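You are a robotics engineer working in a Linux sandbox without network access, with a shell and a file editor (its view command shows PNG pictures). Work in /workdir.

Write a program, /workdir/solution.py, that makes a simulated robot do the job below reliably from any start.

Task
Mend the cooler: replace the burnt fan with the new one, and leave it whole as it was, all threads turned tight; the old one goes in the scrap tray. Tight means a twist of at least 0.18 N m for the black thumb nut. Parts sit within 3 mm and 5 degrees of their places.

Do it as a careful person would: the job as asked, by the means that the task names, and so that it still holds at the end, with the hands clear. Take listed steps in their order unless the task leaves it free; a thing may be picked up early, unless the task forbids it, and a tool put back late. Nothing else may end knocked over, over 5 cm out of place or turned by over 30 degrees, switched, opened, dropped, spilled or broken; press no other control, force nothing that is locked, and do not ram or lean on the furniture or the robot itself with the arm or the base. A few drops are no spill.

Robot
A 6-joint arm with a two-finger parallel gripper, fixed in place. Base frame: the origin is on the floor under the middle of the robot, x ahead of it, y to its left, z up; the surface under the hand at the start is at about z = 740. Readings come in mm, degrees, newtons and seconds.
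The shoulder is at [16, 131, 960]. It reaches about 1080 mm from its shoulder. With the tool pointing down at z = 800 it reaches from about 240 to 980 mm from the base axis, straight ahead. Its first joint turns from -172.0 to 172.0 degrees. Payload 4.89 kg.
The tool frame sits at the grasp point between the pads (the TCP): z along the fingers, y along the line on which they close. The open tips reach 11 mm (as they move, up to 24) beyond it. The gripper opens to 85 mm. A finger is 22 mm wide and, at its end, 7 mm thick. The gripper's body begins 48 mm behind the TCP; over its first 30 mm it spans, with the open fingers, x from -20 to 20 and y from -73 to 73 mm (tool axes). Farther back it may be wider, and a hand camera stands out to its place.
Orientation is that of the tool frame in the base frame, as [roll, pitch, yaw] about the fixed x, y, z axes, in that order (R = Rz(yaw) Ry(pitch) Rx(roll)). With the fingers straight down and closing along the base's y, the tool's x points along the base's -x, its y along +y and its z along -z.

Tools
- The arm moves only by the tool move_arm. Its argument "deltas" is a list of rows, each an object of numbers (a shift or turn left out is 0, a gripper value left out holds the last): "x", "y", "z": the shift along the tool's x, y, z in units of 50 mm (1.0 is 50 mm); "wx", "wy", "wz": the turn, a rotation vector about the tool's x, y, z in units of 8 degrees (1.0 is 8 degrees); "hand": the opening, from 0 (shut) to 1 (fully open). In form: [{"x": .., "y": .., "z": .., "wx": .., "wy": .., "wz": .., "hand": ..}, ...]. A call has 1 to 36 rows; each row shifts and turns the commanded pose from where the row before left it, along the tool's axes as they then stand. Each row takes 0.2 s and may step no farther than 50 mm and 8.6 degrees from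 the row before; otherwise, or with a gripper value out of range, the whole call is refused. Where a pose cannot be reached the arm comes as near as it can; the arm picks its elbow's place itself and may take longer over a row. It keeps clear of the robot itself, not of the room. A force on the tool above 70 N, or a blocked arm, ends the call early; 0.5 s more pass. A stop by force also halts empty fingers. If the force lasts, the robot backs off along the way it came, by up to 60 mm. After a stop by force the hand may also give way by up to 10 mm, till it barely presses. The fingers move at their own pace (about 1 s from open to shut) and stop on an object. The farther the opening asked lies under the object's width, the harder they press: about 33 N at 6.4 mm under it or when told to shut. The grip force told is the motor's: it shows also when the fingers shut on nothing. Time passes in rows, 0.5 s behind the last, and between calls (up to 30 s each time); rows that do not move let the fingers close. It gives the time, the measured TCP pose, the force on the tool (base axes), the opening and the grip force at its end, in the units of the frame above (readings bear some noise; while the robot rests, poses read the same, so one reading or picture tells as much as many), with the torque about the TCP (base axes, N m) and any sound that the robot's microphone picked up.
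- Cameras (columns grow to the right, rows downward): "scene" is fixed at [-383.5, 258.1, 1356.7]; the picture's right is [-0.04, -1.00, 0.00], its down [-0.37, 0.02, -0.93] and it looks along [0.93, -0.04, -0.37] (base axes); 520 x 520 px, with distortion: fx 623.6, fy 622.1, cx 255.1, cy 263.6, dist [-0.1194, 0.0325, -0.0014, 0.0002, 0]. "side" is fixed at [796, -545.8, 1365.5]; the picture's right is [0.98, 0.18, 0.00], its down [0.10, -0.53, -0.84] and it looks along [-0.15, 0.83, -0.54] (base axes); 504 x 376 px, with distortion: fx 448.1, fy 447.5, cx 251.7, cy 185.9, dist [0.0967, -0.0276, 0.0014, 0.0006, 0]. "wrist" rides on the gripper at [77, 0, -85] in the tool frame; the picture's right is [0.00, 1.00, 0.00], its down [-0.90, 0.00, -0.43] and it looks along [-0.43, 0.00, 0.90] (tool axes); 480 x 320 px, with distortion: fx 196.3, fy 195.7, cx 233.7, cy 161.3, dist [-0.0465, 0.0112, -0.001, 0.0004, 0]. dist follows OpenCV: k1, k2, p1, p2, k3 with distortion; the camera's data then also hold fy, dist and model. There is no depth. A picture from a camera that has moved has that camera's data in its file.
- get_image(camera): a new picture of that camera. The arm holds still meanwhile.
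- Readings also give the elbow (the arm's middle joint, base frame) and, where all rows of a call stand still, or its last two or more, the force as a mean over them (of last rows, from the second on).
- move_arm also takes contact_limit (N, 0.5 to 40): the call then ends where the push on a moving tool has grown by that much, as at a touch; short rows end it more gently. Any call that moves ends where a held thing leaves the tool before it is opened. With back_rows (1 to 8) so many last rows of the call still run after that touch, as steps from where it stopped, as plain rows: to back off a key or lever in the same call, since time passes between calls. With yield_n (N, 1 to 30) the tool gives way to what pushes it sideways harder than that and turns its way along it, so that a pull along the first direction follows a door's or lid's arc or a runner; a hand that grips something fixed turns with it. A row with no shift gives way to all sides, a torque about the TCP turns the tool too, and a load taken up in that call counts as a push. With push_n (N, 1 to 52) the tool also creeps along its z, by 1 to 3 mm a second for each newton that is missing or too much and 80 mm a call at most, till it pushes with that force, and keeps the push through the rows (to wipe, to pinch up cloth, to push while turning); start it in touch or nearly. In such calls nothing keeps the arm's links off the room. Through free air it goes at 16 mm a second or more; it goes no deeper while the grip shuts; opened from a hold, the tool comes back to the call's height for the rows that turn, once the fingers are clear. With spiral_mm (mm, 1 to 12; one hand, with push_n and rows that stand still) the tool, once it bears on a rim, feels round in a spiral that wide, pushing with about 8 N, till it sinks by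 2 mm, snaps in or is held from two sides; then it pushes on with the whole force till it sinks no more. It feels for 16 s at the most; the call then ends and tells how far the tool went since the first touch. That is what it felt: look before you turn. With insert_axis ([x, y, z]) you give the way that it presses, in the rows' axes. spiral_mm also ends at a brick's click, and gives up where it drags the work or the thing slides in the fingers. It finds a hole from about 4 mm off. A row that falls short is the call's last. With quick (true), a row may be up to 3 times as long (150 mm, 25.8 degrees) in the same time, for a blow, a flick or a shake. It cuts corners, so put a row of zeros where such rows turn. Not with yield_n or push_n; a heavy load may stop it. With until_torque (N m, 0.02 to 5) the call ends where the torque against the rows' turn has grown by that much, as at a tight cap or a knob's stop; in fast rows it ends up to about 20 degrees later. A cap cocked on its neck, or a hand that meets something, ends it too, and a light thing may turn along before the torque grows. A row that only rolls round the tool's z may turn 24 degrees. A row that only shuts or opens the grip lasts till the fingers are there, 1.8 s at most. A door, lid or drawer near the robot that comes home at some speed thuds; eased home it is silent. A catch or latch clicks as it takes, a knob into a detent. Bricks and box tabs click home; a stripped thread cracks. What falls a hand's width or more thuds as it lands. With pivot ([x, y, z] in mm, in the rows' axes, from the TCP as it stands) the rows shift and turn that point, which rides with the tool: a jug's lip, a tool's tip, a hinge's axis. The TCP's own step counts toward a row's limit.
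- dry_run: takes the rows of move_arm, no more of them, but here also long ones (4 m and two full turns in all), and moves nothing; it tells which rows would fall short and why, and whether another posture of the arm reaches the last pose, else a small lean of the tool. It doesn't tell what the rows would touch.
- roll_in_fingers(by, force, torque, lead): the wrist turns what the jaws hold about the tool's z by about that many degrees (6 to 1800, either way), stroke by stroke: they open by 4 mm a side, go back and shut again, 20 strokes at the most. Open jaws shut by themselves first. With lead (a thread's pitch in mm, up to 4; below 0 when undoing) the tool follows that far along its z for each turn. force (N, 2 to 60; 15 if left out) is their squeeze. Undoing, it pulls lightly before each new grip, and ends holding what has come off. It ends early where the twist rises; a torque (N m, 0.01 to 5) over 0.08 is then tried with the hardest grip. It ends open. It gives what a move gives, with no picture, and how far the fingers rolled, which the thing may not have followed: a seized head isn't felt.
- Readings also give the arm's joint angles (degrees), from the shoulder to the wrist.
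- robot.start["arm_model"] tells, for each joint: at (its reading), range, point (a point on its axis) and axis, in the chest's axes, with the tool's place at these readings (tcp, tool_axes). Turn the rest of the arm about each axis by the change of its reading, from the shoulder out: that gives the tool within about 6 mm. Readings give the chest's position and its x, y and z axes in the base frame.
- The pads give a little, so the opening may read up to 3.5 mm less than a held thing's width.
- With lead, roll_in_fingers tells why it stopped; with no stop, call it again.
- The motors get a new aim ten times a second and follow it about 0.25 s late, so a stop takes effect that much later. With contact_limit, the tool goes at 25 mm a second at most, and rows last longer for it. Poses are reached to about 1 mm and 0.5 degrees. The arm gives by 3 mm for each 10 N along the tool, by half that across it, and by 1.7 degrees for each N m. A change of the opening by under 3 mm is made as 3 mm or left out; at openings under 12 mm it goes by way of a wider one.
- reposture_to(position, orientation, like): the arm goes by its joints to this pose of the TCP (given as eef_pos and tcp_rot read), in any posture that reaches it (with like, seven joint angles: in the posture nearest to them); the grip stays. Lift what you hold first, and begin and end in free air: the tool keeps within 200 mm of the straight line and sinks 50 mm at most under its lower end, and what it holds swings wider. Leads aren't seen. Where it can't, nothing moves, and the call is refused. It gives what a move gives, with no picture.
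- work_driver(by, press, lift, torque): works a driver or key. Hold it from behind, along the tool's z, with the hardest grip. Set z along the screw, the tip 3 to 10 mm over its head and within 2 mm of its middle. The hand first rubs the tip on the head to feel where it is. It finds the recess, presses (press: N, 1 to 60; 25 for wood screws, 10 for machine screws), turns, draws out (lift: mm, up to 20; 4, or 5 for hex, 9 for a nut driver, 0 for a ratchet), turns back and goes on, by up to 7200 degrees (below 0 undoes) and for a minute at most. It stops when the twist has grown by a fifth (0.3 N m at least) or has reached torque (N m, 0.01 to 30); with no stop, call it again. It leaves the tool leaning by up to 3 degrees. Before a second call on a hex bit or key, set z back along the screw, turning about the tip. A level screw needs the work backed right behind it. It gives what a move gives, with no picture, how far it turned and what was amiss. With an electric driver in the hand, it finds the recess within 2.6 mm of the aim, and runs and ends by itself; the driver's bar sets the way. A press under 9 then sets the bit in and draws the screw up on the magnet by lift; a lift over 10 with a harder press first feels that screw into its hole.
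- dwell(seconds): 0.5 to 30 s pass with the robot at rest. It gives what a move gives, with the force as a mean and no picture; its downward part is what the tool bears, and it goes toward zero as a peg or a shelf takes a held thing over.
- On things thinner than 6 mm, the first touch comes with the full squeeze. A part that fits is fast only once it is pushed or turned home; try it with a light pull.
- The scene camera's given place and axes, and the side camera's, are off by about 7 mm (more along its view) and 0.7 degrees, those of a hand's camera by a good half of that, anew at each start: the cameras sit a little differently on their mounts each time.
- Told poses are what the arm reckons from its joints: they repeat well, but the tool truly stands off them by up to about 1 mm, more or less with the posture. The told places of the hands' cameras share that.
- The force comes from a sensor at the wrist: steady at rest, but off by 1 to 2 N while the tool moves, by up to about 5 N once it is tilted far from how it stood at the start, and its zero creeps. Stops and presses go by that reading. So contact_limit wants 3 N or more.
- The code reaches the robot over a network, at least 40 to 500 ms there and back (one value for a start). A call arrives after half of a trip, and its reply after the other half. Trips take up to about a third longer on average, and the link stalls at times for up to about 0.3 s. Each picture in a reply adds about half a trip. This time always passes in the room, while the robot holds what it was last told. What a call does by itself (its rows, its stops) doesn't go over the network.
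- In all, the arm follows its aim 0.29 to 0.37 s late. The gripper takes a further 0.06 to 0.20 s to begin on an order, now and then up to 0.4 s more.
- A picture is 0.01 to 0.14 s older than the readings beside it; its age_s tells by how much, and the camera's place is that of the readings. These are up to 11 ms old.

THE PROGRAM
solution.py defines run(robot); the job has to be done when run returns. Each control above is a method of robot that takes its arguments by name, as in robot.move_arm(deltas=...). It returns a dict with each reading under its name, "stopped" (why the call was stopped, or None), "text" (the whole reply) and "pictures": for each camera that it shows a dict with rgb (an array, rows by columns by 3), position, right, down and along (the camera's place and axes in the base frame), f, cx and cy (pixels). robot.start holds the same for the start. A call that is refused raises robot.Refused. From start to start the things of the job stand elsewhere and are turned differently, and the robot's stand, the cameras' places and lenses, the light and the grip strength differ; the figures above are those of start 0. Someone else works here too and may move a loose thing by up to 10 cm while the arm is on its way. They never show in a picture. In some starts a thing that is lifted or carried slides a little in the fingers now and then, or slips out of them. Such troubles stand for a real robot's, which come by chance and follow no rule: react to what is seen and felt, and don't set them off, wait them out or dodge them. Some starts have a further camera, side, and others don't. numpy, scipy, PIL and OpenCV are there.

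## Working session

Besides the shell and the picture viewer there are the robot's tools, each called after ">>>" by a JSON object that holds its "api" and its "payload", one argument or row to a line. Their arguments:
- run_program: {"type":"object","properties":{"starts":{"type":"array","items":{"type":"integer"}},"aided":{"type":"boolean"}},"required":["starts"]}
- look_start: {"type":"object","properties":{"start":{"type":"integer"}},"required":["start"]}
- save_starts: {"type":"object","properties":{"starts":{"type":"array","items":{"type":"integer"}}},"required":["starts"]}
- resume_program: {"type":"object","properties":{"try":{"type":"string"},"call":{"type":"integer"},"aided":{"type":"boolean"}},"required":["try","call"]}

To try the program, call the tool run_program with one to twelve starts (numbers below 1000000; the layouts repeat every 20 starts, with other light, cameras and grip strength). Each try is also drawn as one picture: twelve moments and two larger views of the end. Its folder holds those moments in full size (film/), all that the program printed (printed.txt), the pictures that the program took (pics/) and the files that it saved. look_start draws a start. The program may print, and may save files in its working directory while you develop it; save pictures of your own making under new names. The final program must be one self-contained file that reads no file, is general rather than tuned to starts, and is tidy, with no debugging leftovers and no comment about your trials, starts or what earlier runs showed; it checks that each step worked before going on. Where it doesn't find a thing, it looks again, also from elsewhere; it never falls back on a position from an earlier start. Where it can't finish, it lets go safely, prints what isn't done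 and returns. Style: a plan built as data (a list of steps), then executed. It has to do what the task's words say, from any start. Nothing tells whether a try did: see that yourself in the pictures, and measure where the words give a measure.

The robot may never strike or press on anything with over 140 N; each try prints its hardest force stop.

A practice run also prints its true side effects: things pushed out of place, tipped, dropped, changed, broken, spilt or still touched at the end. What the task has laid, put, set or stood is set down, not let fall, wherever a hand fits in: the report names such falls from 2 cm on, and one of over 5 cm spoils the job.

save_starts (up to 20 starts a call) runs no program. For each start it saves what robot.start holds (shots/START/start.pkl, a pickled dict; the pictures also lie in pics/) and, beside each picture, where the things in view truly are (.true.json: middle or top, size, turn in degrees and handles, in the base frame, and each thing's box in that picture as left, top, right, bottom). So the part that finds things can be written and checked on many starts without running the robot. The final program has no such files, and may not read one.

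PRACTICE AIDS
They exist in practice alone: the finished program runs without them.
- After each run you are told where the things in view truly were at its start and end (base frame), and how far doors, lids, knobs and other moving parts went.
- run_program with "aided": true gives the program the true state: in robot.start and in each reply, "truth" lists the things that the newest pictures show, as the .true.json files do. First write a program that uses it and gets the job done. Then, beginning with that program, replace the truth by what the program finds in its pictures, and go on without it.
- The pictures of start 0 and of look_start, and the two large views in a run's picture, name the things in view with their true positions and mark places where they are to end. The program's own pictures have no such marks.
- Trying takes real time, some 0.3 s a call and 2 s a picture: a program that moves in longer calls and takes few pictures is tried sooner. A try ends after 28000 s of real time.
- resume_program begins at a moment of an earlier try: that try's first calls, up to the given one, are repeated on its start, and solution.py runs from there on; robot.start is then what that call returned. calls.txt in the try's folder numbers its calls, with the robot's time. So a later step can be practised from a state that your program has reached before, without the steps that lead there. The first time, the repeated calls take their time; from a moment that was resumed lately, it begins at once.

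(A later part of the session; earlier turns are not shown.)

```bash
cd /workdir; cat src/b_models.py; cat dev/wrap.py dev/inject.py dev/show.sh dev/fs.py dev/ts.py build.sh
```

```text
# ---------------------------------------------------------------------------- models

COLOURS = ("mat", "dark", "metal", "grey", "white", "blue", "yellow", "red", "brown", "brass")
MAT = COLOURS.index("mat")

STUD_X, STUD_TOP = 82.0, 113.3      # cooler frame: x along it, z up from the bench
THREAD_TOP, THREAD_PITCH = 111.0, 1.0
SEAT_XS, SEAT_Z, SEAT_RIM = (-44.0, 0.0, 44.0), 46.0, 4.0
TRAY_FLOOR = 4.0


def rectangle(half_x, half_y, x=0.0, y=0.0):
    return np.array([(-1, -1), (1, -1), (1, 1), (-1, 1)]) * (half_x, half_y) + (x, y)


def circle(radius, x=0.0, y=0.0, sides=16):
    angles = np.arange(sides) * 2 * np.pi / sides
    return np.c_[np.cos(angles), np.sin(angles)] * radius / np.cos(np.pi / sides) + (x, y)


class Shape:
    """A rigid thing: boxes that it fills, and sampled edges and coloured patches that it shows.

    An edge row holds a point, its direction, the normals of its two faces, its length and
    whether it shows when both faces do. A patch row holds a point, its normal, area and colour.
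    """

    def __init__(self, spacing):
        self.spacing = spacing
        self.boxes, self.colours, self.corners = [], [], np.zeros((0, 3))
        self.edges, self.patches = np.zeros((0, 14)), np.zeros((0, 8))

    def _ticks(self, length, coarse=1.0):
        count = max(1, int(round(length / (self.spacing * coarse))))
        return (np.arange(count) + 0.5) / count

    def _edge(self, a, b, normal, other, crease):
        length = np.linalg.norm(b - a)
        ticks = self._ticks(length)
        rows = [np.r_[a + t * (b - a), unit(b - a), normal, other, length / len(ticks), crease] for t in ticks]
        self.edges = np.vstack([self.edges, rows])

    def _face(self, corner, side, other, normal, colour, outline=None):
        ticks = list(itertools.product(self._ticks(np.linalg.norm(side), 1.5), self._ticks(np.linalg.norm(other), 1.5)))
        area = np.linalg.norm(np.cross(side, other)) / len(ticks)
        rows = np.array([np.r_[corner + s * side + t * other, normal, area, COLOURS.index(colour)] for s, t in ticks])
        self.patches = np.vstack([self.patches, rows if outline is None else rows[self._inside(rows, outline)]])

    @staticmethod
    def _inside(rows, outline):
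        return np.array([cv2.pointPolygonTest(np.float32(outline), (x, y), False) >= 0 for x, y in rows[:, :2]], bool)

    def prism(self, outline, bottom, top, colour, creases=False, edges=True):
        low, high = np.r_[outline.min(0), bottom], np.r_[outline.max(0), top]
        self.boxes.append(Box.between(low, high))
        self.colours.append(colour)
        lower, upper = np.insert(outline, 2, bottom, 1), np.insert(outline, 2, top, 1)
        self.corners = np.vstack([self.corners, lower, upper])
        normals = unit(np.cross(np.roll(lower, -1, 0) - lower, upper - lower))
        for i, normal in enumerate(normals):
            j = (i + 1) % len(outline)
            self._face(lower[i], lower[j] - lower[i], upper[i] - lower[i], normal, colour)
            if edges:
                self._edge(lower[i], lower[j], normal, -UP, creases)
                self._edge(upper[i], upper[j], normal, UP, creases)
                self._edge(lower[i], upper[i], normal, normals[i - 1], False)
        for corner, normal in ((low, -UP), (low + (top - bottom) * UP, UP)):
            self._face(corner, (high - low) * (1, 0, 0), (high - low) * (0, 1, 0), normal, colour, outline)
        return self

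    def cylinder(self, radius, bottom, top, colour, creases=False):
        self.prism(circle(radius, sides=4 * round(0.55 * radius)), bottom, top, colour, creases)
        bar = Box.between((-0.94 * radius, -0.39 * radius, bottom), (0.94 * radius, 0.39 * radius, top))
        self.boxes[-1:] = [bar.at(frame(turn=yaw * UP)) for yaw in (0, 45, 90, 135)]
        self.colours += 3 * [colour]
        return self

    def mark(self, outline, z, colour=None, facing=1, edges=True):
        """A print on the top or bottom face; without a colour it is a hole."""
        corners = np.c_[outline, np.full(len(outline), z)]
        if edges:
            for a, b in zip(corners, np.roll(corners, -1, 0)):
                self._edge(a, b, facing * UP, facing * UP, True)
        covered = self._inside(self.patches, outline) & (np.abs(self.patches[:, 2] - z) < 0.01)
        if colour:
            self.patches[covered, 7] = COLOURS.index(colour)
        else:
            self.patches = self.patches[~covered]
        return self

    def add(self, other, pose):
        """Takes in another shape that stands at pose."""
        edges, patches = other.edges.copy(), other.patches.copy()
        for rows, vectors in ((edges, (3, 6, 9)), (patches, (3,))):
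            rows[:, :3] = carry(pose, rows[:, :3])
            for i in vectors:
                rows[:, i:i + 3] = rows[:, i:i + 3] @ pose[:3, :3].T
        self.edges, self.patches = np.vstack([self.edges, edges]), np.vstack([self.patches, patches])
        self.corners = np.vstack([self.corners, carry(pose, other.corners)])
        self.boxes += [box.at(pose) for box in other.boxes]
        self.colours += other.colours
        return self

    def exposed(self, pose, view):
        """The shape less what it hides of itself in that view."""
        eye, part = carry(inverse(pose), view.camera()[:3, 3]), copy.copy(self)
        part.patches, part.edges = (rows[~np.any([box.hides(rows[:, :3], eye) for box in self.boxes], 0)]
                                    for rows in (self.patches, self.edges))
        return part

    def half(self):
        return np.abs(self.corners).max(0)

    def foot(self, pose):
        """The height of the lowest point."""
        return carry(pose, self.corners)[:, 2].min()


def plate_shape(width, thickness, colour, windows):
    shape = Shape(7).prism(rectangle(92, width / 2), -thickness / 2, thickness / 2, colour)
    for facing in (1, -1):
        for x in (-STUD_X, STUD_X):
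            shape.mark(circle(4, x, sides=12), facing * thickness / 2, facing=facing)
        for window in windows:
            shape.mark(window, facing * thickness / 2, facing=facing)
    return shape


def fan_shape(burnt):
    shape = Shape(3.5).prism(rectangle(20, 20), -14, 14, "brown" if burnt else "dark")
    shape.mark(circle(18.5), 14, "dark", edges=False)
    shape.mark(circle(10.4, sides=24), 14, "brown" if burnt else "white")
    shape.mark(circle(7 if burnt else 4.4), 14, "dark" if burnt else "blue")
    return shape


def nut_shape():
    """A black knob on a brass hub."""
    shape = Shape(3).cylinder(12.7, -3.5, 8.5, "dark", creases=True).cylinder(7, -8.5, -3.5, "brass")
    for facing in (1, -1):
        shape.mark(circle(2.9, sides=8), facing * 8.5, "dark", facing)
    return shape


def base_shape():
    """The fixed part of the cooler: base plate, heat sink, clamps and studs."""
    shape = Shape(9).prism(rectangle(125.5, 55.2), 0, 6, "dark")
    shape.prism(rectangle(94.7, 34), 6, SEAT_Z, "grey")
    for side in (-1, 1):
        shape.prism(rectangle(6, 31, side * 101), 6, 12, "metal", edges=False)
        shape.prism(rectangle(11, 15, side * 112), 6, 18, "metal", edges=False)
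        shape.prism(rectangle(2.5, 2.5, side * STUD_X), SEAT_Z, STUD_TOP, "grey", edges=False)
    return shape


def tray_shape():
    rim = 58.7 * np.array([(-.93, -1), (.93, -1), (1, -.93), (1, .93), (.93, 1), (-.93, 1), (-1, .93), (-1, -.93)])
    shape = Shape(8).prism(rim, -15, 15, "red")
    walls = [Box.between((-58, -58, -15), (58, 58, TRAY_FLOOR - 15))]
    for quarter in range(4):
        walls.append(Box.between((56, -54, -15), (58.7, 54, 15)).at(frame(turn=90 * quarter * UP)))
    shape.boxes, shape.colours = walls, ["red"] * len(walls)
    return shape


def leaflet_shape():
    """The board leans back from its front edge, which runs along x through the origin."""
    board = Shape(14).prism(rectangle(210, 153, y=153), -2, 0, "white")
    return Shape(14).add(board, frame(turn=(60, 0, 0)))


# yaws: turns about its z that leave a part as it was; rests: turns about its y on which it can lie;
# spare: how far the finger tips stay above its foot; entry: height of its foot where its place takes it in;
# fill: the least share of its surface that has to show the right colour.
Kind = namedtuple("Kind", "yaws rests spare entry fill")
PLATE = Kind((0, 180), (0,), 1.8, STUD_TOP, 0.82)
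FAN = Kind((0, 90, 180, 270), (0, 90, 180), 7.0, SEAT_Z + SEAT_RIM, 0.55)
NUT = Kind(tuple(range(0, 360, 15)), (0, 90, 180), 2.8, STUD_TOP, 0.5)
FIXTURE = Kind((0,), (0,), 0.0, 0.0, 0.55)


@dataclass(eq=False)
class Thing:
    name: str
    shape: Shape
    kind: Kind
    home: np.ndarray = None     # its place in the cooler's frame
    aside: tuple = (0, -150)    # where it had best be laid, in the cooler's frame
    pose: np.ndarray = None     # where it lies, if that is known
    last: np.ndarray = None     # where it was last, and is looked for first
    mounted: bool = False

    def boxes(self):
        return [box.at(self.pose) for box in self.shape.boxes]

    def width(self):
        return 2 * self.shape.half()[1]

    def grip_height(self):
        """How far above its centre the TCP stands in a square grip."""
        return self.kind.spare - self.shape.half()[2] + tip_reach(self.width())

    def variants(self, pose):
        """The poses that can't be told from this one."""
        return [pose @ frame(turn=yaw * UP) for yaw in self.kind.yaws]

    def nearest_variant(self, pose, like):
        return min(self.variants(pose), key=lambda variant: angle_between(variant, like))

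    def lose(self, last):
        self.last, self.pose, self.mounted = last, None, False

    def bears_out(self, fit):
        return fit.support > 0.45 and fit.fill > self.kind.fill and fit.seen > 0.33


def make_things():
    """The cooler's parts from the bottom up, and what stands around it."""
    fan, nut = fan_shape(False), nut_shape()
    parts = [Thing("cooler", base_shape(), FIXTURE, frame())]
    parts += [Thing(f"fan {i + 1}", fan, FAN, frame((x, 0, 60))) for i, x in enumerate(SEAT_XS)]
    parts += [
        Thing("frame", plate_shape(52, 10, "blue", [circle(17.4, x) for x in SEAT_XS]), PLATE,
              frame((0, 0, 79)), (0, -130)),
        Thing("cassette", plate_shape(48, 12, "yellow", [rectangle(67.4, 19.5)]), PLATE, frame((0, 0, 90)), (0, -220)),
        Thing("grille", plate_shape(52, 9, "grey", [rectangle(70, 23)]), PLATE, frame((0, 0, 100.5)), (0, -310)),
        Thing("left nut", nut, NUT, frame((-STUD_X, 0, 113.5)), (-170, -120)),
        Thing("right nut", nut, NUT, frame((STUD_X, 0, 113.5)), (170, -120))]
    for part in parts:
        part.mounted = True
    others = [Thing("new fan", fan, FAN, frame((0, 0, 60)), (170, -210)),
              Thing("tray", tray_shape(), FIXTURE), Thing("leaflet", leaflet_shape(), FIXTURE)]
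    return {thing.name: thing for thing in parts + others}


def assembly(things):
    """One shape of several things in their places, less what they cover of each other."""
    shape = Shape(9)
    for thing in things:
        shape.add(thing.shape, thing.home)

    def open_to_view(points):
        return ~np.any([box.gap(points) < -0.01 for box in shape.boxes], 0)

    shape.patches = shape.patches[open_to_view(shape.patches[:, :3] + 5 * shape.patches[:, 3:6])
                                  & (shape.patches[:, 5] > -0.5)]
    shape.edges = shape.edges[open_to_view(shape.edges[:, :3] + shape.edges[:, 6:9] + shape.edges[:, 9:12])]
    return shape


def tip_reach(opening):
    """How far the finger tips reach beyond the TCP."""
    return float(np.interp(opening, (0, 26, 40, 52, 60, 85), (24, 23.8, 22.4, 20.5, 18.6, 10.8)))


def finger_boxes(opening):
    """Palm, pads and links, in the tool frame."""
    tip, pad = tip_reach(opening), opening / 2
    boxes = [Box.between((-22, -45, -80), (22, 45, -55))]
    for side in (-1, 1):
        boxes += [Box.between((-11, side * pad, tip - 38), (11, side * (pad + 7), tip)),
                  Box.between((-7, side * pad, tip - 38), (7, side * (pad + 13), tip - 11)),
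                  Box.between((-19, side * min(pad, 0.45 * pad + 12), -75), (19, side * (pad + 16), tip - 42)),
                  Box.between((-14, side * (pad + 16), -80), (14, side * (52 + 0.5 * pad), tip - 50))]
    return boxes


def hand_boxes(opening):
    """The fingers with the wrist and the camera behind them."""
    return finger_boxes(opening) + [Box.between((-42, -42, -290), (42, 42, -78)),
                                    Box.between((42, -20, -125), (100, 20, -72))]




# ============================================================================ DEV WRAPPER (not in the final file)
import pickle as _pickle, time as _time, traceback as _tb, resource as _res, sys as _sys
_log = None
_state = {"n": 0, "t": 0, "truth": {}, "pic": 0, "fit": 0}
def L(*a):
    print(f"[{_state['n']:4d} {_state['t']:6.1f}]", *a, file=_log, flush=True)
def _p(pose):
    if pose is None: return "None"
    return f"({pose[0,3]:.1f},{pose[1,3]:.1f},{pose[2,3]:.1f} h{heading(pose):.1f} t{tilt(pose):.1f})"
class _Proxy:
    def __init__(self, robot):
        self._r = robot; self.start = robot.start; self.Refused = robot.Refused
    def _note(self, r):
        for t in r.get("truth") or []:
            _state["truth"].setdefault("all", []).append(t)
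    def move_arm(self, **k):
        _state["n"] += 1
        d = k["deltas"]
        try:
            r = self._r.move_arm(**k)
        except self._r.Refused as e:
            L("REFUSED", e, d); raise
        _state["t"] = r.get("t", _state["t"])
        s = {a: round(sum(x.get(a, 0) for x in d) * (50 if len(a) == 1 else 8), 1) for a in ("x", "y", "z", "wx", "wy", "wz")}
        s = {a: v for a, v in s.items() if v}
        extra = {a: v for a, v in k.items() if a != "deltas"}
        if "hand" in d[-1]: extra["hand"] = round(d[-1]["hand"] * 85, 1)
        L(f"   move {len(d)} {s} {extra} -> {r['eef_pos']} {r['tcp_rot']} F{r.get('mean force', r['contact_force'])} T{r['wrist_torque']} w{r['gripper_width']} j{r['joint angles'][-1]}",
          ("STOP " + r["stopped"]) if r["stopped"] else "", " | ".join(l for l in r["text"].splitlines() if "heard" in l or "short" in l))
        return r
    def __getattr__(self, name):
        def call(**k):
            _state["n"] += 1
            r = getattr(self._r, name)(**k)
            if name != "get_image":
                _state["t"] = r.get("t", _state["t"]); L(f"   move {name} {k} -> {r['eef_pos']} {r['tcp_rot']} F{r.get('mean force', r['contact_force'])} T{r['wrist_torque']} w{r['gripper_width']}", ("STOP " + r["stopped"]) if r["stopped"] else "", " | ".join(l for l in r["text"].splitlines() if "heard" in l))
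            else:
                _state["last"] = r
            return r
        return call
_look0 = Arm.look
def _look(self):
    v = _look0(self); r = _state["last"]; _state["pic"] += 1; v.index = _state["pic"]; v.truth = r.get("truth")
    p = dict(r["pictures"]["wrist"]); p["rgb"] = cv2.imencode(".png", np.ascontiguousarray(p["rgb"]))[1]
    _pickle.dump({"picture": p, "w": self.opening, "truth": v.truth, "correction": self.mount.correction, "slack": self.mount.slack, "told": self.mount.told, "tool": v.tool}, open(f"v{v.index:03d}.pkl", "wb"))
    L(f"  look v{v.index:03d}", _p(v.tool))
    return v
Arm.look = _look
def _overlay(view, shape, pose, tag):
    k = 2
    im = cv2.resize(np.uint8(np.clip(view.image, 0, 255))[:, :, ::-1], None, fx=k, fy=k, interpolation=cv2.INTER_CUBIC)
    if pose is not None:
        m = match_edges(view, view.gradients(), shape, pose, 1.5); e = misfits([m], pose)
        for p, x in zip(view.project(carry(pose, m.points)), e):
            cv2.circle(im, tuple(int(round(((c + .5) * k - .5) * 16)) for c in p), 20, (0, 255, 0) if abs(x) < 0.8 else (0, 0, 255), -1, cv2.LINE_AA, 4)
    cv2.putText(im, tag, (5, 20), 0, 0.6, (255, 0, 255), 2)
    _state["fit"] += 1
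    cv2.imwrite(f"f{_state['fit']:03d}.jpg", im, [cv2.IMWRITE_JPEG_QUALITY, 80])
    return f"f{_state['fit']:03d}"
def _near(view, pose):
    if not getattr(view, "truth", None) or pose is None: return ""
    c = [t for t in view.truth if "centre" in t]
    if not c: return ""
    t = min(c, key=lambda t: np.linalg.norm(np.array(t["centre"]) - pose[:3, 3]))
    return f" | truth {t['name']} {t['centre']} yaw {t.get('yaw')} tilt {t.get('tilt')} err {np.round(pose[:3,3]-t['centre'],1)}"
def _report(kind, shape, fit, views):
    tag = f"{kind} v{views[-1].index} sup {fit.support:.2f} fill {fit.fill:.2f} seen {fit.seen:.2f}"
    L("  FIT", _overlay(views[-1], shape, fit.pose, tag), tag, _p(fit.pose), _near(views[-1], fit.pose))
_depth = [0]
_track0 = track
def track(shape, guess, views, *a, **k):
    fit = _track0(shape, guess, views, *a, **k)
    if not _depth[0]:
        _report("track:" + _sys._getframe(1).f_code.co_name, shape, fit, views); L("      guess", _p(guess))
    return fit
_search0 = Scene.search
def _search(self, thing, views, shape=None, *a, **k):
    _depth[0] += 1
    try: fit = _search0(self, thing, views, shape, *a, **k)
    finally: _depth[0] -= 1
    _report("search:" + thing.name, shape or thing.shape, fit, views)
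    return fit
Scene.search = _search
_cal0 = calibrate
def calibrate(shape, guess, views, rng):
    _depth[0] += 1
    try: fit = _cal0(shape, guess, views, rng)
    finally: _depth[0] -= 1
    _report("calibrate", shape, fit, views); c = views[0].mount.correction
    L("  correction", c[:3, 3].round(2), turn_between(frame(), c).round(2))
    return fit
def _show(x):
    if isinstance(x, Thing): return x.name
    if isinstance(x, np.ndarray) and x.shape == (4, 4): return _p(x)
    if isinstance(x, Grasp): return "Grasp" + _p(x.tool) + _p(x.in_hand)
    if isinstance(x, np.ndarray): return str(x.round(1))
    if isinstance(x, (tuple, list)): return "(" + ",".join(map(_show, x[:4])) + ")"
    if isinstance(x, float): return f"{x:.2f}"
    return str(x)[:40]
def _trace(cls, name):
    f = getattr(cls, name, None)
    if f is None: return
    def g(self, *a, **k):
        L(" >", name, *map(_show, a), *(f"{n}={_show(v)}" for n, v in k.items()))
        t0 = _time.process_time()
        r = f(self, *a, **k)
        dt = _time.process_time() - t0
        if r is not None or name == "check_hold": L(" <", name, _show(r), f"cpu {dt:.1f}", _p(self.in_hand) if name == "check_hold" else "")
        return r
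    setattr(cls, name, g)
for _n in "travel lower find confirm choose_grasp take check_hold choose_setting set_down park let_go holds_squarely".split(): _trace(Hand, _n)
for _n in "offer insert regrip thread_holds start_thread".split(): _trace(Mender, _n)
_carry0 = carry_out
_print0 = print
def carry_out(mender, step):
    L("STEP", step.words, f"cpu {_time.process_time():.0f} rss {_res.getrusage(0).ru_maxrss // 1024}")
    _state["mender"] = mender
    _carry0(mender, step)
    _pickle.dump(_dump(mender), open(f"state_{_state['n']:04d}.pkl", "wb"))
def _dump(m):
    return {"things": {n: (t.pose, t.last, t.mounted, t.home) for n, t in m.things.items()}, "bench": m.scene.bench, "mat": m.scene.mat,
            "correction": m.arm.mount.correction, "told": m.arm.mount.told, "held": m.held and m.held.name, "in_hand": m.in_hand, "aim": m.arm.aim}
def print(*a, **k):
    if "file" not in k:
        _print0(f"[{_state['n']:4d} {_state['t']:6.1f}] SAYS", *a, file=_log, flush=True)
    if "file" in k: _print0(*a, **k)
    elif a[0].startswith(("Stopped", "The cooler")): _print0(a[0][:110])
_run0 = run
def run(robot):
    global _log
    _log = open("log.txt", "w")
    try:
        _run0(_Proxy(robot))
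    except Exception:
        _print0(_tb.format_exc(), file=_log, flush=True); _print0(_tb.format_exc()[-90:])
    L("END", f"cpu {_time.process_time():.0f} rss {_res.getrusage(0).ru_maxrss // 1024}")
    _print0(f"t={_state['t']} calls={_state['n']}")


# ---- fault injection (practice only): opens the fingers at random points of the carries
_faults = []
_run1 = run
def run(robot):
    _faults[:] = np.cumsum(np.random.default_rng(int(robot.start["pictures"]["wrist"]["rgb"].sum())).uniform(100, 2400, 5))
    _run1(robot)
_gone = [0.0]
_follow0 = Hand.follow
def _follow(self, poses, **o):
    if self.held and _faults and len(poses):
        along = _gone[0] + np.cumsum([distance(a, b) for a, b in zip([self.arm.aim] + list(poses), poses)])
        if along[-1] > _faults[0]:
            k = int(np.searchsorted(along, _faults[0])) + 1
            if self.arm.follow(poses[:k], **o):
                _gone[0] = _faults.pop(0)
                w = self.held.width()
                L("SAYS INJECT", self.held.name, _p(self.arm.pose @ self.in_hand))
                self.arm.set_opening(w + 6); self.arm.set_opening(w - 10)
                return _follow0(self, list(poses[k:k + 1]) or [self.arm.aim], **o) and _follow0(self, poses[k + 1:], **o)
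            return _follow0(self, [], **o) and False
        _gone[0] = along[-1]
    return _follow0(self, poses, **o)
Hand.follow = _follow
#!/bin/bash
# show.sh folder from-call to-call [m]  : log lines between two calls (m: with moves)
awk -v a=$2 -v b=$3 '{n=substr($0,2,4)+0; if ($0 !~ /^\[/ || (n>=a && n<=b)) print}' /workdir/runs/$1/log.txt | if [ "$4" = m ]; then sed 's/np.float64//; s/STOP stopped in/STOP/' | cut -c1-235; else grep -v "   move\|regrip\|> thread_h\|travel\|> park\|let_go\|> check_h\|> choose\|> set_down\|> confirm\|look v\|> holds" | cut -c1-215; fi
import sys,cv2
sys.path.insert(0,'/workdir/dev')
from sheet import sheet
# usage: fs.py out cols scale crop(x0,y0,x1,y1 or -) files...
out,cols,scale,crop=sys.argv[1],int(sys.argv[2]),float(sys.argv[3]),sys.argv[4]
ims=[cv2.imread(f) for f in sys.argv[5:]]
if crop!='-':
    x0,y0,x1,y1=map(int,crop.split(',')); ims=[i[y0:y1,x0:x1].copy() for i in ims]
for i,f in zip(ims,sys.argv[5:]): cv2.putText(i,f.replace('runs/','').replace('.jpg','').replace('start',''),(5,i.shape[0]-8),0,0.6,(0,255,255),2)
sheet(ims,cols,'/workdir/v/'+out,scale)
# offline search test: ts.py run thing views...
exec(open('/workdir/dev/lib.py').read())
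import re
def scene_at(d,view):
    call=next(int(l[1:5]) for l in open(d+'/log.txt') if f'look v{view:03d}' in l)
    st=pickle.load(open([f for f in sorted(glob.glob(d+'/state_*.pkl')) if int(f[-8:-4])<=call][-1],'rb'))
    sc=Scene(); sc.bench,sc.mat=st['bench'],st['mat']
    if 'burnt fan' in st['things']:
        b=sc.things.pop('fan 2'); b.name,b.shape='burnt fan',fan_shape(True); sc.things['burnt fan']=b
    for n,(pose,last,mounted,home) in st['things'].items():
        t=sc.things[n]; t.pose,t.last,t.mounted,t.home=pose,(last if last is None or last.shape==(4,4) else frame(last)),mounted,home
    return sc
if __name__=='__main__':
  d='/workdir/runs/'+sys.argv[1]; ims=[]
  for vs in sys.argv[3:]:
    vs=list(map(int,vs.split(','))); sc=scene_at(d,vs[0]); th=sc.things[sys.argv[2]]; last=th.pose; th.lose(last)
    views=[rview(f'{d}/v{i:03d}.pkl') for i in vs]; t0=time.time()
    fit=sc.search(th,views,None,True,last,float(os.environ.get('SCOPE',450)))
    s=f'{vs} {time.time()-t0:.0f}s sup {fit.support:.2f} fill {fit.fill:.2f} seen {fit.seen:.2f}'
    if fit.pose is not None:
        t=min((t for t in views[-1].truth if 'centre' in t),key=lambda t:np.linalg.norm(fit.pose[:3,3]-t['centre']))
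        s+=f" tilt {tilt(fit.pose):.0f} | {t['name']} tilt {t['tilt']} err {np.round(fit.pose[:3,3]-t['centre'],1)}"
    print(s); ims.append(draw(views[-1],[(th.shape,fit.pose)] if fit.pose is not None else []))
  sheet(ims,3,'/workdir/v/a.png',0.55)
#!/bin/bash
# usage: build.sh [dev [extra files]]
cd /workdir
cat src/[a-z]_*.py > solution.py
if [ "$1" = dev ]; then shift; cat dev/wrap.py "$@" >> solution.py; fi
python3 -c "import ast;ast.parse(open('/workdir/solution.py').read())" && wc -l solution.py
```

```bash
cd /workdir; for s in 40 48 54; do echo == $s; grep -E "SAYS|INJECT" runs/016_start$s/log.txt | cut -c1-200; done; ls runs/016_start40 | head -20
```

```text
== 40
[ 211  405.7] SAYS INJECT burnt fan (773.9,130.4,893.1 h-46.9 t0.2)
[ 214  409.3] SAYS put the burnt fan in the scrap tray: the burnt fan slipped from the fingers
[ 226  464.4] SAYS put the burnt fan in the scrap tray: the fingers met something on their way to the burnt fan
[ 231  472.2] SAYS put the burnt fan in the scrap tray: the fingers met something on their way to the burnt fan
[ 236  479.9] SAYS put the burnt fan in the scrap tray: the fingers met something on their way to the burnt fan
[ 241  487.6] SAYS put the burnt fan in the scrap tray: the fingers met something on their way to the burnt fan
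[ 246  495.2] SAYS put the burnt fan in the scrap tray: the fingers met something on their way to the burnt fan
[ 251  502.9] SAYS put the burnt fan in the scrap tray: the fingers met something on their way to the burnt fan
[ 256  510.7] SAYS put the burnt fan in the scrap tray: the fingers met something on their way to the burnt fan
[ 258  516.5] SAYS Stopped: 8 attempts failed. Not done: put the burnt fan in the scrap tray; seat the new fan; put back the fan frame; put back the filter cassette; put back the grille; screw on the 
== 48
[ 161  305.0] SAYS INJECT grille (602.8,-299.1,878.0 h-88.4 t0.1)
[ 164  308.6] SAYS lift off the grille: the grille slipped from the fingers
[ 171  326.6] SAYS lift off the grille: there is no room to grip the grille
[ 178  346.8] SAYS lift off the grille: there is no room to grip the grille
[ 185  366.9] SAYS lift off the grille: there is no room to grip the grille
[ 192  387.0] SAYS lift off the grille: there is no room to grip the grille
[ 199  408.3] SAYS lift off the grille: there is no room to grip the grille
[ 206  435.3] SAYS lift off the grille: there is no room to grip the grille
[ 213  455.2] SAYS lift off the grille: there is no room to grip the grille
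[ 215  468.7] SAYS Stopped: 8 attempts failed. Not done: lift off the grille; lift off the filter cassette; lift off the fan frame; pick out the burnt fan; put the burnt fan in the scrap tray; seat th
== 54
[ 210  372.5] SAYS INJECT burnt fan (683.6,-395.7,911.3 h-90.5 t1.2)
[ 213  375.9] SAYS put the burnt fan in the scrap tray: the burnt fan slipped from the fingers
[ 304  570.7] SAYS INJECT frame (549.1,-348.4,755.0 h90.0 t0.0)
[ 307  574.0] SAYS put back the fan frame: the frame slipped from the fingers
[ 418  726.2] SAYS INJECT left nut (671.7,-261.4,876.9 h-66.6 t0.2)
[ 421  730.4] SAYS screw on the left nut, loosely: the left nut slipped from the fingers
[ 501  958.7] SAYS screw on the right nut: the right nut is not where it was
[ 517 1036.8] SAYS screw on the right nut: the right nut is not where it was
[ 530 1081.1] SAYS screw on the right nut: the right nut is not where it was
[ 537 1106.6] SAYS screw on the right nut: there is no room to grip the right nut
[ 544 1144.4] SAYS screw on the right nut: there is no room to grip the right nut
[ 551 1186.8] SAYS screw on the right nut: there is no room to grip the right nut
[ 561 1247.2] SAYS screw on the right nut: the right nut is not where it was
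[ 571 1289.9] SAYS screw on the right nut: the right nut is not where it was
[ 573 1295.8] SAYS Stopped: 8 attempts failed. Not done: screw on the right nut; screw down the left nut; tighten the right nut; tighten the left nut; check that the right nut is still tight; check th
calls.txt
f001.jpg
f002.jpg
f003.jpg
f004.jpg
f005.jpg
f006.jpg
f007.jpg
f008.jpg
f009.jpg
f010.jpg
f011.jpg
f012.jpg
f013.jpg
f014.jpg
f015.jpg
f016.jpg
f017.jpg
f018.jpg
f019.jpg
```

```bash
cd /workdir; dev/show.sh 016_start40 205 232 m; echo; dev/show.sh 016_start48 160 180
```

```text
[ 205  394.5]    move 9 {'z': 45.0} {'contact_limit': 6} -> [622.9, 266.8, 815.0] [179.9, -0.1, -45.6] F[0.4, -0.6, 1.1] T[0.08, 0.08, 0.02] w54.0 j-121.4  
[ 206  395.5]    move 1 {'x': -0.3, 'y': -0.3, 'z': -0.3, 'wx': 0.1, 'wz': -0.1} {} -> [623.0, 266.8, 815.0] [179.9, -0.1, -45.6] F[0.2, -0.9, 1.1] T[0.14, 0.04, 0.02] w54.0 j-121.4  
[ 207  396.5]    move 1 {'x': -0.3, 'y': -0.3, 'z': -0.3, 'wx': 0.1, 'wz': -0.1} {} -> [623.7, 268.1, 816.1] [179.9, -0.1, -45.6] F[0.2, -0.5, 0.9] T[0.07, 0.03, 0.01] w54.0 j-121.3  
[ 208  397.5]    move 1 {'x': -0.1, 'y': 0.4, 'z': 0.3, 'wx': 0.1, 'wz': -0.1} {} -> [622.3, 267.5, 815.0] [179.9, -0.1, -45.6] F[0.5, -0.4, 1.2] T[0.07, 0.08, 0.02] w54.0 j-121.3  
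[ 209  399.1]    move 1 {} {'hand': (30.0)} -> [622.6, 267.7, 815.3] [179.9, -0.2, -45.6] F[0.56, -0.19, 1.2] T[0.02, 0.06, 0.02] w40.0 j-121.3  
[ 210  402.9]    move 15 {'z': -73.3} {'contact_limit': 18} -> [622.3, 267.4, 888.8] [179.9, -0.1, -45.6] F[0.5, -0.2, 0.2] T[0.04, 0.09, 0.01] w40.0 j-121.4  
[ 210  402.9]  > choose_setting ((887.7,28.2,744.2 h134.5 t0.0),(897.0,37.3,744.2 h134.5 t0.0),(878.5,19.1,744.2 h134.5 t0.0),(896.9,18.9,744.2 h134.5 t0.0)) leans=(0,8,16,24)
[ 210  402.9]  < choose_setting ((887.7,28.2,744.2 h134.5 t0.0),180,0) cpu 0.0 
[ 210  402.9]  > travel (887.5,28.4,818.3 h-45.5 t179.8)
[ 211  405.7]    move 9 {'x': 203.2, 'y': -15.8, 'z': -19.1, 'wy': 0.1, 'wz': 1.7} {} -> [773.6, 130.6, 908.2] [-179.9, -0.4, -46.9] F[0.4, 0.3, 0.4] T[-0.04, 0.06, 0.01] w40.0 j-133.3  
[ 211  405.7] SAYS INJECT burnt fan (773.9,130.4,893.1 h-46.9 t0.2)
[ 212  407.1]    move 1 {} {'hand': (46.0)} -> [773.4, 130.2, 908.5] [-180.0, 0.0, -47.0] F[0.11, 0.17, 0.99] T[-0.02, 0.03, 0.01] w46.0 j-133.3  heard: thud
[ 213  408.3]    move 1 {} {'hand': (30.0)} -> [773.4, 130.2, 908.5] [-180.0, 0.0, -47.0] F[0.05, 0.17, 1.18] T[-0.04, 0.05, 0.0] w30.0 j-133.3  
[ 214  409.3]    move 1 {'x': 25.4, 'y': -2.2, 'z': 0.1, 'wz': -0.1} {} -> [792.8, 113.7, 908.8] [-180.0, 0.1, -46.9] F[0.2, -0.4, 0.6] T[0.04, 0.05, 0.01] w30.0 j-134.6  
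[ 214  409.3] SAYS put the burnt fan in the scrap tray: the burnt fan slipped from the fingers
[ 215  411.7]    move 8 {'x': 0.1, 'z': -40.0} {'contact_limit': 18} -> [792.4, 113.6, 948.6] [-180.0, 0.0, -47.0] F[0.3, 0.0, 0.8] T[0.02, 0.06, 0.0] w30.0 j-134.6  
[ 215  411.7]  > find burnt fan
[ 215  411.7]  > travel (775.9,131.8,1023.7 h-47.0 t180.0) 85.00
[ 216  413.6]    move 2 {'x': -24.7, 'y': 0.3, 'z': -75.5, 'wy': -0.1} {'hand': 85.0} -> [774.8, 131.2, 1024.4] [-179.8, -0.2, -47.0] F[0.5, 0.1, 0.8] T[-0.01, 0.08, 0.0] w85.2 j-133.3  
[ 217  414.7]    move dwell {'seconds': 0.5} -> [774.8, 131.2, 1024.4] [-179.8, -0.2, -47.0] F[0.61, 0.12, 0.72] T[-0.03, 0.09, -0.01] w85.2  
[ 218  414.7]   look v019 (774.8,131.2,1024.4 h-47.0 t179.7)
[ 218  414.7]   FIT f022 search:burnt fan v19 sup 0.94 fill 0.78 seen 1.00 (807.8,76.5,759.6 h-28.0 t90.0)  | truth burnt fan [808.0, 77.0, 760.0] yaw 152.0 tilt 90 err [-0.2 -0.5 -0.4]
[ 218  414.7]  > travel (785.7,64.7,889.6 h28.0 t180.0) 85.00
[ 219  432.4]    move 36 {'x': -4.0, 'y': -16.1, 'z': 134.1, 'wz': 285.0} {'hand': 85.0} -> [785.2, 64.5, 890.8] [-179.8, -0.2, 27.9] F[0.3, 0.0, 1.4] T[0.01, 0.06, 0.02] w85.2 j146.5  
[ 220  433.6]    move dwell {'seconds': 0.5} -> [785.3, 64.6, 891.0] [-179.8, -0.2, 28.0] F[0.25, 0.0, 1.41] T[-0.02, 0.04, 0.02] w85.2  
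[ 221  433.6]   look v020 (785.3,64.6,891.0 h28.0 t179.7)
[ 221  433.6]   FIT f023 search:burnt fan v20 sup 0.95 fill 0.78 seen 1.00 (808.3,75.8,759.7 h110.6 t89.6)  | truth burnt fan [808.0, 77.0, 760.0] yaw 152.0 tilt 90 err [ 0.3 -1.2 -0.3]
[ 221  433.6]  > take burnt fan
[ 221  433.6]  > choose_grasp burnt fan
[ 221  433.6]  < choose_grasp Grasp(811.3,74.3,772.8 h-27.6 t165.0)(0.0,-0.0,13.0 h-0.0 t105.0) cpu 0.0 
[ 221  433.6]  > travel (821.6,68.9,816.2 h-27.6 t165.0) 54.00
[ 222  458.4]    move 36 {'x': -9.3, 'y': -0.4, 'z': 63.9, 'wx': -1.0, 'wy': 3.5, 'wz': -281.0} {'hand': (54.0)} -> [818.1, 68.2, 822.7] [174.4, 12.6, -51.9] F[-0.7, 0.0, 1.1] T[-0.01, -0.11, 0.0] w54.5 j-135.9  
[ 223  459.8]    move 3 {'x': 3.0, 'y': -2.5, 'z': 4.9, 'wx': -0.2, 'wy': -1.1, 'wz': -23.4} {'hand': (54.0)} -> [821.1, 68.4, 817.6] [-179.8, 15.0, -27.6] F[-1.0, -0.3, 1.1] T[0.04, -0.16, -0.02] w54.5 j-159.8  
[ 223  459.8]  > confirm burnt fan
[ 224  460.9]    move dwell {'seconds': 0.5} -> [821.1, 68.5, 817.5] [-179.8, 15.0, -27.7] F[-0.9, -0.5, 1.1] T[0.06, -0.15, -0.02] w54.5  
[ 225  460.9]   look v021 (821.1,68.5,817.5 h-27.7 t165.0)
[ 225  460.9]   FIT f024 track:confirm v21 sup 0.60 fill 0.92 seen 0.95 (808.4,76.0,760.2 h-69.5 t90.0)  | truth burnt fan [808.0, 77.0, 760.0] yaw 152.0 tilt 90 err [ 0.4 -1.   0.2]
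[ 225  460.9]       guess (808.3,75.8,760.2 h-69.4 t90.0)
[ 226  464.4]    move 10 {'x': -0.1, 'y': -0.1, 'z': 45.0, 'wz': 0.1} {'contact_limit': 6} -> [812.2, 73.0, 781.2] [-179.6, 15.0, -27.7] F[-0.2, -0.5, 1.7] T[0.09, -0.1, -0.04] w54.5 j-159.5 STOP row 10: the force on the tool changed b
[ 226  464.4] SAYS put the burnt fan in the scrap tray: the fingers met something on their way to the burnt fan
[ 227  466.8]    move 8 {'x': -10.4, 'y': -0.3, 'z': -38.6} {'contact_limit': 18} -> [812.0, 73.3, 820.4] [-179.8, 15.0, -27.7] F[-0.8, -0.1, 1.4] T[0.01, -0.13, -0.03] w54.5 j-159.4  
[ 227  466.8]  > take burnt fan
[ 227  466.8]  > choose_grasp burnt fan
[ 227  466.8]  < choose_grasp Grasp(811.3,74.4,772.8 h-27.7 t165.0)(0.0,-0.0,13.0 h-0.0 t105.0) cpu 0.0 
[ 227  466.8]  > travel (821.7,69.0,816.2 h-27.7 t165.0) 54.00
[ 228  467.8]    move 1 {'x': 11.2, 'y': -0.9, 'z': 2.2, 'wx': -0.4} {'hand': (54.0)} -> [821.2, 69.5, 815.3] [179.7, 15.1, -27.8] F[-1.2, -0.2, 1.4] T[0.02, -0.19, -0.03] w54.5 j-159.4  
[ 228  467.8]  > confirm burnt fan
[ 229  469.0]    move dwell {'seconds': 0.5} -> [821.1, 69.7, 815.4] [179.7, 15.1, -27.8] F[-1.2, -0.22, 1.38] T[0.05, -0.18, -0.03] w54.5  
[ 230  469.0]   look v022 (821.1,69.7,815.4 h-27.8 t164.9)
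[ 230  469.0]   FIT f025 track:confirm v22 sup 0.62 fill 0.92 seen 0.95 (808.0,76.1,760.2 h-69.3 t90.0)  | truth burnt fan [808.0, 77.0, 760.0] yaw 152.0 tilt 90 err [-0.  -0.9  0.2]
[ 230  469.0]       guess (808.4,76.0,760.2 h-69.5 t90.0)
[ 231  472.2]    move 10 {'x': -0.4, 'z': 45.1, 'wz': -0.1} {'contact_limit': 6} -> [813.5, 73.7, 781.1] [179.8, 15.1, -27.8] F[-0.3, -0.4, 2.3] T[0.09, -0.08, -0.01] w54.5 j-159.2 STOP row 10: the force on the tool changed by as much 
[ 231  472.2] SAYS put the burnt fan in the scrap tray: the fingers met something on their way to the burnt fan
[ 232  474.6]    move 8 {'x': -10.4, 'y': 0.1, 'z': -38.6} {'contact_limit': 18} -> [813.3, 73.6, 820.5] [179.7, 15.1, -27.8] F[-0.7, -0.8, 0.6] T[0.12, -0.1, -0.05] w54.5 j-159.2  
[ 232  474.6]  > take burnt fan
[ 232  474.6]  > choose_grasp burnt fan
[ 232  474.6]  < choose_grasp Grasp(811.0,74.6,772.8 h-27.5 t165.0)(0.0,-0.0,13.0 h-0.0 t105.0) cpu 0.0 
[ 232  474.6]  > travel (821.3,69.2,816.2 h-27.5 t165.0) 54.00

[ 160  303.2]  < choose_setting ((370.2,-299.8,740.0 h-90.0 t0.0),0,0) cpu 0.1 
[ 161  305.0] SAYS INJECT grille (602.8,-299.1,878.0 h-88.4 t0.1)
[ 164  308.6] SAYS lift off the grille: the grille slipped from the fingers
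[ 165  311.0]  > find grille
[ 168  313.9]   FIT f016 search:grille v12 sup 0.88 fill 1.00 seen 1.00 (601.8,-298.8,744.7 h-89.6 t0.0)  | truth fan grille [602.0, -299.0, 749.0] yaw -90.0 tilt 9 err [-0.2  0.2 -4.3]
[ 171  326.6]   FIT f017 search:grille v13 sup 0.85 fill 1.00 seen 1.00 (601.9,-298.9,749.1 h90.4 t10.8)  | truth fan grille [602.0, -299.0, 749.0] yaw -90.0 tilt 9 err [-0.1  0.1  0.1]
[ 171  326.6]  > take grille
[ 171  326.6] SAYS lift off the grille: there is no room to grip the grille
[ 172  336.5]  > find grille
[ 175  338.8]   FIT f018 search:grille v14 sup 0.77 fill 1.00 seen 1.00 (601.6,-299.3,747.4 h-89.6 t8.7)  | truth fan grille [602.0, -299.0, 749.0] yaw -90.0 tilt 9 err [-0.4 -0.3 -1.6]
[ 178  346.8]   FIT f019 search:grille v15 sup 0.85 fill 1.00 seen 1.00 (601.5,-299.2,747.4 h-89.7 t8.5)  | truth fan grille [602.0, -299.0, 749.0] yaw -90.0 tilt 9 err [-0.5 -0.2 -1.6]
[ 178  346.8]  > take grille
[ 178  346.8] SAYS lift off the grille: there is no room to grip the grille
[ 179  356.7]  > find grille
```

```bash
cd /workdir; dev/show.sh 016_start54 416 575 | grep -v "guess"
```

```text
[ 417  719.0]   FIT f066 track:check_hold v64 sup 0.83 fill 0.98 seen 0.76 (560.4,-180.2,768.1 h90.1 t0.0)  | truth black thumb nut [561.0, -180.0, 768.0] yaw 29.0 tilt 1 err [-0.6 -0.2  0.1]
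[ 417  719.0]  < check_hold True cpu 0.2 (-0.0,0.0,17.9 h-0.0 t180.0)
[ 417  719.0]  < holds_squarely True cpu 0.0 
[ 417  719.0]  > offer (679.8,-267.0,853.3 h-50.7 t0.0) (0,0)
[ 418  726.2] SAYS INJECT left nut (671.7,-261.4,876.9 h-66.6 t0.2)
[ 421  730.4] SAYS screw on the left nut, loosely: the left nut slipped from the fingers
[ 422  732.7]  > find left nut
[ 425  735.5]   FIT f067 search:left nut v65 sup 0.84 fill 1.00 seen 0.78 (635.0,-434.9,755.1 h-126.5 t77.6)  | truth fan [680.0, -394.0, 800.0] yaw -90.0 tilt 0 err [-45.  -40.9 -44.9]
[ 428  755.4]   FIT f068 search:left nut v66 sup 0.00 fill 0.00 seen 0.00 None 
[ 431  778.4]   FIT f069 search:left nut v67 sup 0.50 fill 0.76 seen 1.00 (720.6,-441.8,787.7 h-31.7 t119.5)  | truth fan [680.0, -394.0, 800.0] yaw -90.0 tilt 0 err [ 40.6 -47.8 -12.3]
[ 434  792.3]   FIT f070 search:left nut v68 sup 0.34 fill 0.97 seen 0.95 (722.1,-458.2,747.9 h-167.1 t0.0)  | truth fan [680.0, -394.0, 800.0] yaw -90.0 tilt 0 err [ 42.1 -64.2 -52.1]
[ 437  818.0]   FIT f071 search:left nut v69 sup 0.96 fill 0.86 seen 0.97 (560.5,-519.7,748.1 h7.9 t0.0)  | truth black thumb nut [560.0, -520.0, 748.0] yaw 41.0 tilt 0 err [0.5 0.3 0.1]
[ 440  832.2]   FIT f072 search:left nut v70 sup 0.96 fill 0.89 seen 1.00 (560.1,-519.5,748.0 h-17.7 t0.0)  | truth black thumb nut [560.0, -520.0, 748.0] yaw 41.0 tilt 0 err [0.1 0.5 0. ]
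[ 440  832.2]  > start_thread left nut
[ 440  832.2]  > take left nut
[ 440  832.2]  < choose_grasp Grasp(560.1,-519.5,766.4 h-137.7 t180.0)(0.0,-0.0,18.1 h-0.0 t180.0) cpu 0.2 
[ 443  858.8]   FIT f073 track:confirm v71 sup 0.84 fill 0.95 seen 0.98 (560.1,-519.6,748.3 h-62.7 t0.0)  | truth black thumb nut [560.0, -520.0, 748.0] yaw 41.0 tilt 0 err [0.1 0.4 0.3]
[ 446  863.0]   FIT f074 track:confirm v72 sup 0.84 fill 0.99 seen 1.00 (560.0,-519.8,748.3 h-62.7 t0.0)  | truth black thumb nut [560.0, -520.0, 748.0] yaw 41.0 tilt 0 err [0.  0.2 0.3]
[ 453  870.1]   FIT f075 track:check_hold v73 sup 0.94 fill 0.94 seen 0.77 (560.2,-520.2,768.9 h-137.6 t0.1)  | truth black thumb nut [560.0, -521.0, 768.0] yaw 41.0 tilt 0 err [0.2 0.8 0.9]
[ 453  870.1]  < check_hold True cpu 0.2 (0.1,0.0,17.3 h-0.0 t179.8)
[ 453  870.1]  < holds_squarely True cpu 0.0 
[ 453  870.1]  > offer (679.8,-267.0,853.3 h-50.7 t0.0) (0,0)
[ 456  875.3]   FIT f076 track:check_hold v74 sup 1.00 fill 0.98 seen 0.77 (679.2,-266.9,879.6 h-50.7 t0.3)  | truth black thumb nut [679.0, -267.0, 879.0] yaw 128.0 tilt 0 err [0.2 0.1 0.6]
[ 456  875.3]  < check_hold True cpu 0.2 (0.1,0.0,17.3 h-0.0 t179.8)
[ 456  875.3]  < holds_squarely True cpu 0.0 
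[ 459  879.1]  < offer (679.8,-267.0,878.9 h-50.7 t179.8) cpu 0.4 
[ 460  880.2]  > lower (679.8,-267.0,878.9 h-50.7 t179.8) force=4 beyond=6
[ 461  881.6]  < lower -1.73 cpu 0.0 
[ 465  888.9]  < thread_holds True cpu 0.0 
[ 498  954.7] STEP screw on the right nut cpu 217 rss 200
[ 498  954.7]  > start_thread right nut
[ 498  954.7]  > take right nut
[ 498  954.7]  < choose_grasp Grasp(559.9,-519.6,766.4 h-30.1 t180.0)(0.0,-0.0,18.1 h-0.0 t180.0) cpu 0.3 
[ 501  958.7]   FIT f077 track:confirm v75 sup 0.04 fill 0.00 seen 1.00 (559.8,-512.9,748.3 h-90.1 t0.0)  | truth fan [680.0, -394.0, 800.0] yaw -90.0 tilt 0 err [-120.2 -118.9  -51.7]
[ 501  958.7] SAYS screw on the right nut: the right nut is not where it was
[ 502  961.3]  > find right nut
[ 505  963.5]   FIT f078 search:right nut v76 sup 0.62 fill 0.66 seen 1.00 (632.0,-459.6,758.4 h76.2 t94.7)  | truth fan [680.0, -394.0, 800.0] yaw -90.0 tilt 0 err [-48.  -65.6 -41.6]
[ 508  977.9]   FIT f079 search:right nut v77 sup 0.32 fill 0.73 seen 0.99 (639.2,-464.0,752.8 h85.5 t90.0)  | truth fan [680.0, -394.0, 800.0] yaw -90.0 tilt 0 err [-40.8 -70.  -47.2]
[ 511  999.9]   FIT f080 search:right nut v78 sup 0.80 fill 0.88 seen 0.79 (705.4,-466.1,766.2 h-179.7 t90.0)  | truth fan [680.0, -394.0, 800.0] yaw -90.0 tilt 0 err [ 25.4 -72.1 -33.8]
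[ 514 1013.8]   FIT f081 search:right nut v79 sup 0.65 fill 0.95 seen 0.81 (642.3,-421.2,790.4 h-151.7 t78.4)  | truth fan [680.0, -394.0, 800.0] yaw -90.0 tilt 0 err [-37.7 -27.2  -9.6]
[ 514 1013.8]  > start_thread right nut
[ 514 1013.8]  > take right nut
[ 514 1013.8]  < choose_grasp Grasp(634.7,-419.1,812.8 h-176.4 t160.8)(-0.0,-0.0,23.7 h-0.0 t120.0) cpu 0.1 
[ 517 1036.8]   FIT f082 track:confirm v80 sup 0.42 fill 0.61 seen 1.00 (636.6,-417.7,788.4 h20.5 t78.9)  | truth fan [680.0, -394.0, 800.0] yaw -90.0 tilt 0 err [-43.4 -23.7 -11.6]
[ 517 1036.8] SAYS screw on the right nut: the right nut is not where it was
[ 518 1039.4]  > find right nut
[ 521 1041.8]   FIT f083 search:right nut v81 sup 0.97 fill 0.95 seen 1.00 (678.4,-268.9,856.1 h-95.5 t1.0)  | truth black thumb nut [680.0, -268.0, 854.0] yaw -63.0 tilt 0 err [-1.6 -0.9  2.1]
[ 524 1055.5]   FIT f084 search:right nut v82 sup 0.88 fill 0.94 seen 1.00 (679.8,-266.9,854.0 h112.8 t0.4)  | truth black thumb nut [680.0, -268.0, 854.0] yaw -63.0 tilt 0 err [-0.2  1.1  0. ]
[ 524 1055.5]  > start_thread right nut
[ 524 1055.5]  > take right nut
[ 524 1055.5]  < choose_grasp Grasp(679.7,-266.8,872.1 h-112.2 t179.6)(0.0,-0.0,18.1 h-0.0 t180.0) cpu 0.1 
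[ 527 1077.0]   FIT f085 track:confirm v83 sup 0.96 fill 0.97 seen 0.41 (679.8,-267.1,853.7 h7.0 t1.2)  | truth black thumb nut [680.0, -268.0, 854.0] yaw -63.0 tilt 0 err [-0.2  0.9 -0.3]
[ 530 1081.1]   FIT f086 track:confirm v84 sup 0.87 fill 0.85 seen 0.32 (680.2,-266.7,853.4 h6.1 t0.7)  | truth black thumb nut [680.0, -268.0, 854.0] yaw -63.0 tilt 0 err [ 0.2  1.3 -0.6]
[ 530 1081.1] SAYS screw on the right nut: the right nut is not where it was
[ 531 1083.7]  > find right nut
[ 534 1086.5]   FIT f087 search:right nut v85 sup 0.76 fill 0.91 seen 0.67 (679.4,-265.8,854.5 h-72.6 t17.1)  | truth black thumb nut [680.0, -268.0, 854.0] yaw -63.0 tilt 0 err [-0.6  2.2  0.5]
[ 537 1106.6]   FIT f088 search:right nut v86 sup 0.48 fill 0.90 seen 0.69 (660.6,-238.0,752.8 h178.0 t90.0)  | truth fan [680.0, -306.0, 800.0] yaw -90.0 tilt 0 err [-19.4  68.  -47.2]
[ 537 1106.6]  > start_thread right nut
[ 537 1106.6]  > take right nut
[ 537 1106.6] SAYS screw on the right nut: there is no room to grip the right nut
[ 538 1128.6]  > find right nut
[ 541 1130.9]   FIT f089 search:right nut v87 sup 0.71 fill 0.63 seen 1.00 (691.3,-401.6,850.8 h27.8 t133.4)  | truth fan [680.0, -394.0, 800.0] yaw -90.0 tilt 0 err [11.3 -7.6 50.8]
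[ 544 1144.4]   FIT f090 search:right nut v88 sup 0.51 fill 0.80 seen 1.00 (730.3,-442.1,763.6 h68.6 t94.5)  | truth fan [680.0, -394.0, 800.0] yaw -90.0 tilt 0 err [ 50.3 -48.1 -36.4]
[ 544 1144.4]  > start_thread right nut
[ 544 1144.4]  > take right nut
[ 544 1144.4] SAYS screw on the right nut: there is no room to grip the right nut
[ 545 1167.6]  > find right nut
[ 548 1170.0]   FIT f091 search:right nut v89 sup 0.61 fill 0.79 seen 1.00 (732.4,-378.2,752.6 h-179.8 t90.0)  | truth fan [680.0, -394.0, 800.0] yaw -90.0 tilt 0 err [ 52.4  15.8 -47.4]
[ 551 1186.8]   FIT f092 search:right nut v90 sup 0.62 fill 0.98 seen 0.55 (720.4,-320.5,770.2 h-49.5 t76.4)  | truth fan [680.0, -306.0, 800.0] yaw -90.0 tilt 0 err [ 40.4 -14.5 -29.8]
[ 551 1186.8]  > start_thread right nut
[ 551 1186.8]  > take right nut
[ 551 1186.8] SAYS screw on the right nut: there is no room to grip the right nut
[ 552 1210.2]  > find right nut
[ 555 1212.4]   FIT f093 search:right nut v91 sup 0.65 fill 0.93 seen 1.00 (640.2,-425.9,785.4 h122.5 t80.9)  | truth fan [680.0, -394.0, 800.0] yaw -90.0 tilt 0 err [-39.8 -31.9 -14.6]
[ 558 1226.1]   FIT f094 search:right nut v92 sup 0.60 fill 0.77 seen 1.00 (708.8,-465.2,768.6 h-179.3 t89.6)  | truth fan [680.0, -394.0, 800.0] yaw -90.0 tilt 0 err [ 28.8 -71.2 -31.4]
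[ 558 1226.1]  > start_thread right nut
[ 558 1226.1]  > take right nut
[ 558 1226.1]  < choose_grasp Grasp(705.6,-476.9,788.9 h-84.7 t149.2)(-0.0,-0.0,23.7 h-0.0 t120.0) cpu 0.0 
[ 561 1247.2]   FIT f095 track:confirm v93 sup 0.37 fill 1.00 seen 1.00 (708.3,-469.9,763.2 h27.6 t86.4)  | truth fan [680.0, -394.0, 800.0] yaw -90.0 tilt 0 err [ 28.3 -75.9 -36.8]
[ 561 1247.2] SAYS screw on the right nut: the right nut is not where it was
[ 562 1249.8]  > find right nut
[ 565 1252.4]   FIT f096 search:right nut v94 sup 0.75 fill 0.95 seen 1.00 (716.5,-359.4,854.3 h-72.5 t84.9)  | truth fan grille [680.0, -351.0, 840.0] yaw -89.0 tilt 0 err [36.5 -8.4 14.3]
[ 568 1270.8]   FIT f097 search:right nut v95 sup 0.91 fill 0.84 seen 1.00 (679.8,-267.3,854.1 h103.6 t0.2)  | truth black thumb nut [680.0, -268.0, 854.0] yaw -63.0 tilt 0 err [-0.2  0.7  0.1]
[ 568 1270.8]  > start_thread right nut
[ 568 1270.8]  > take right nut
[ 568 1270.8]  < choose_grasp Grasp(679.8,-267.3,872.2 h13.6 t179.8)(0.0,-0.0,18.1 h-0.0 t180.0) cpu 0.1 
[ 571 1289.9]   FIT f098 track:confirm v96 sup 0.70 fill 0.84 seen 0.24 (678.3,-267.2,852.0 h89.2 t5.9)  | truth black thumb nut [680.0, -268.0, 854.0] yaw -63.0 tilt 0 err [-1.7  0.8 -2. ]
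[ 571 1289.9] SAYS screw on the right nut: the right nut is not where it was
[ 573 1295.8] SAYS Stopped: 8 attempts failed. Not done: screw on the right nut; screw down the left nut; tighten the right nut; tighten the left nut; check that the right nut is still tight; check that the burnt fa
[ 573 1295.8] END cpu 457 rss 200
```

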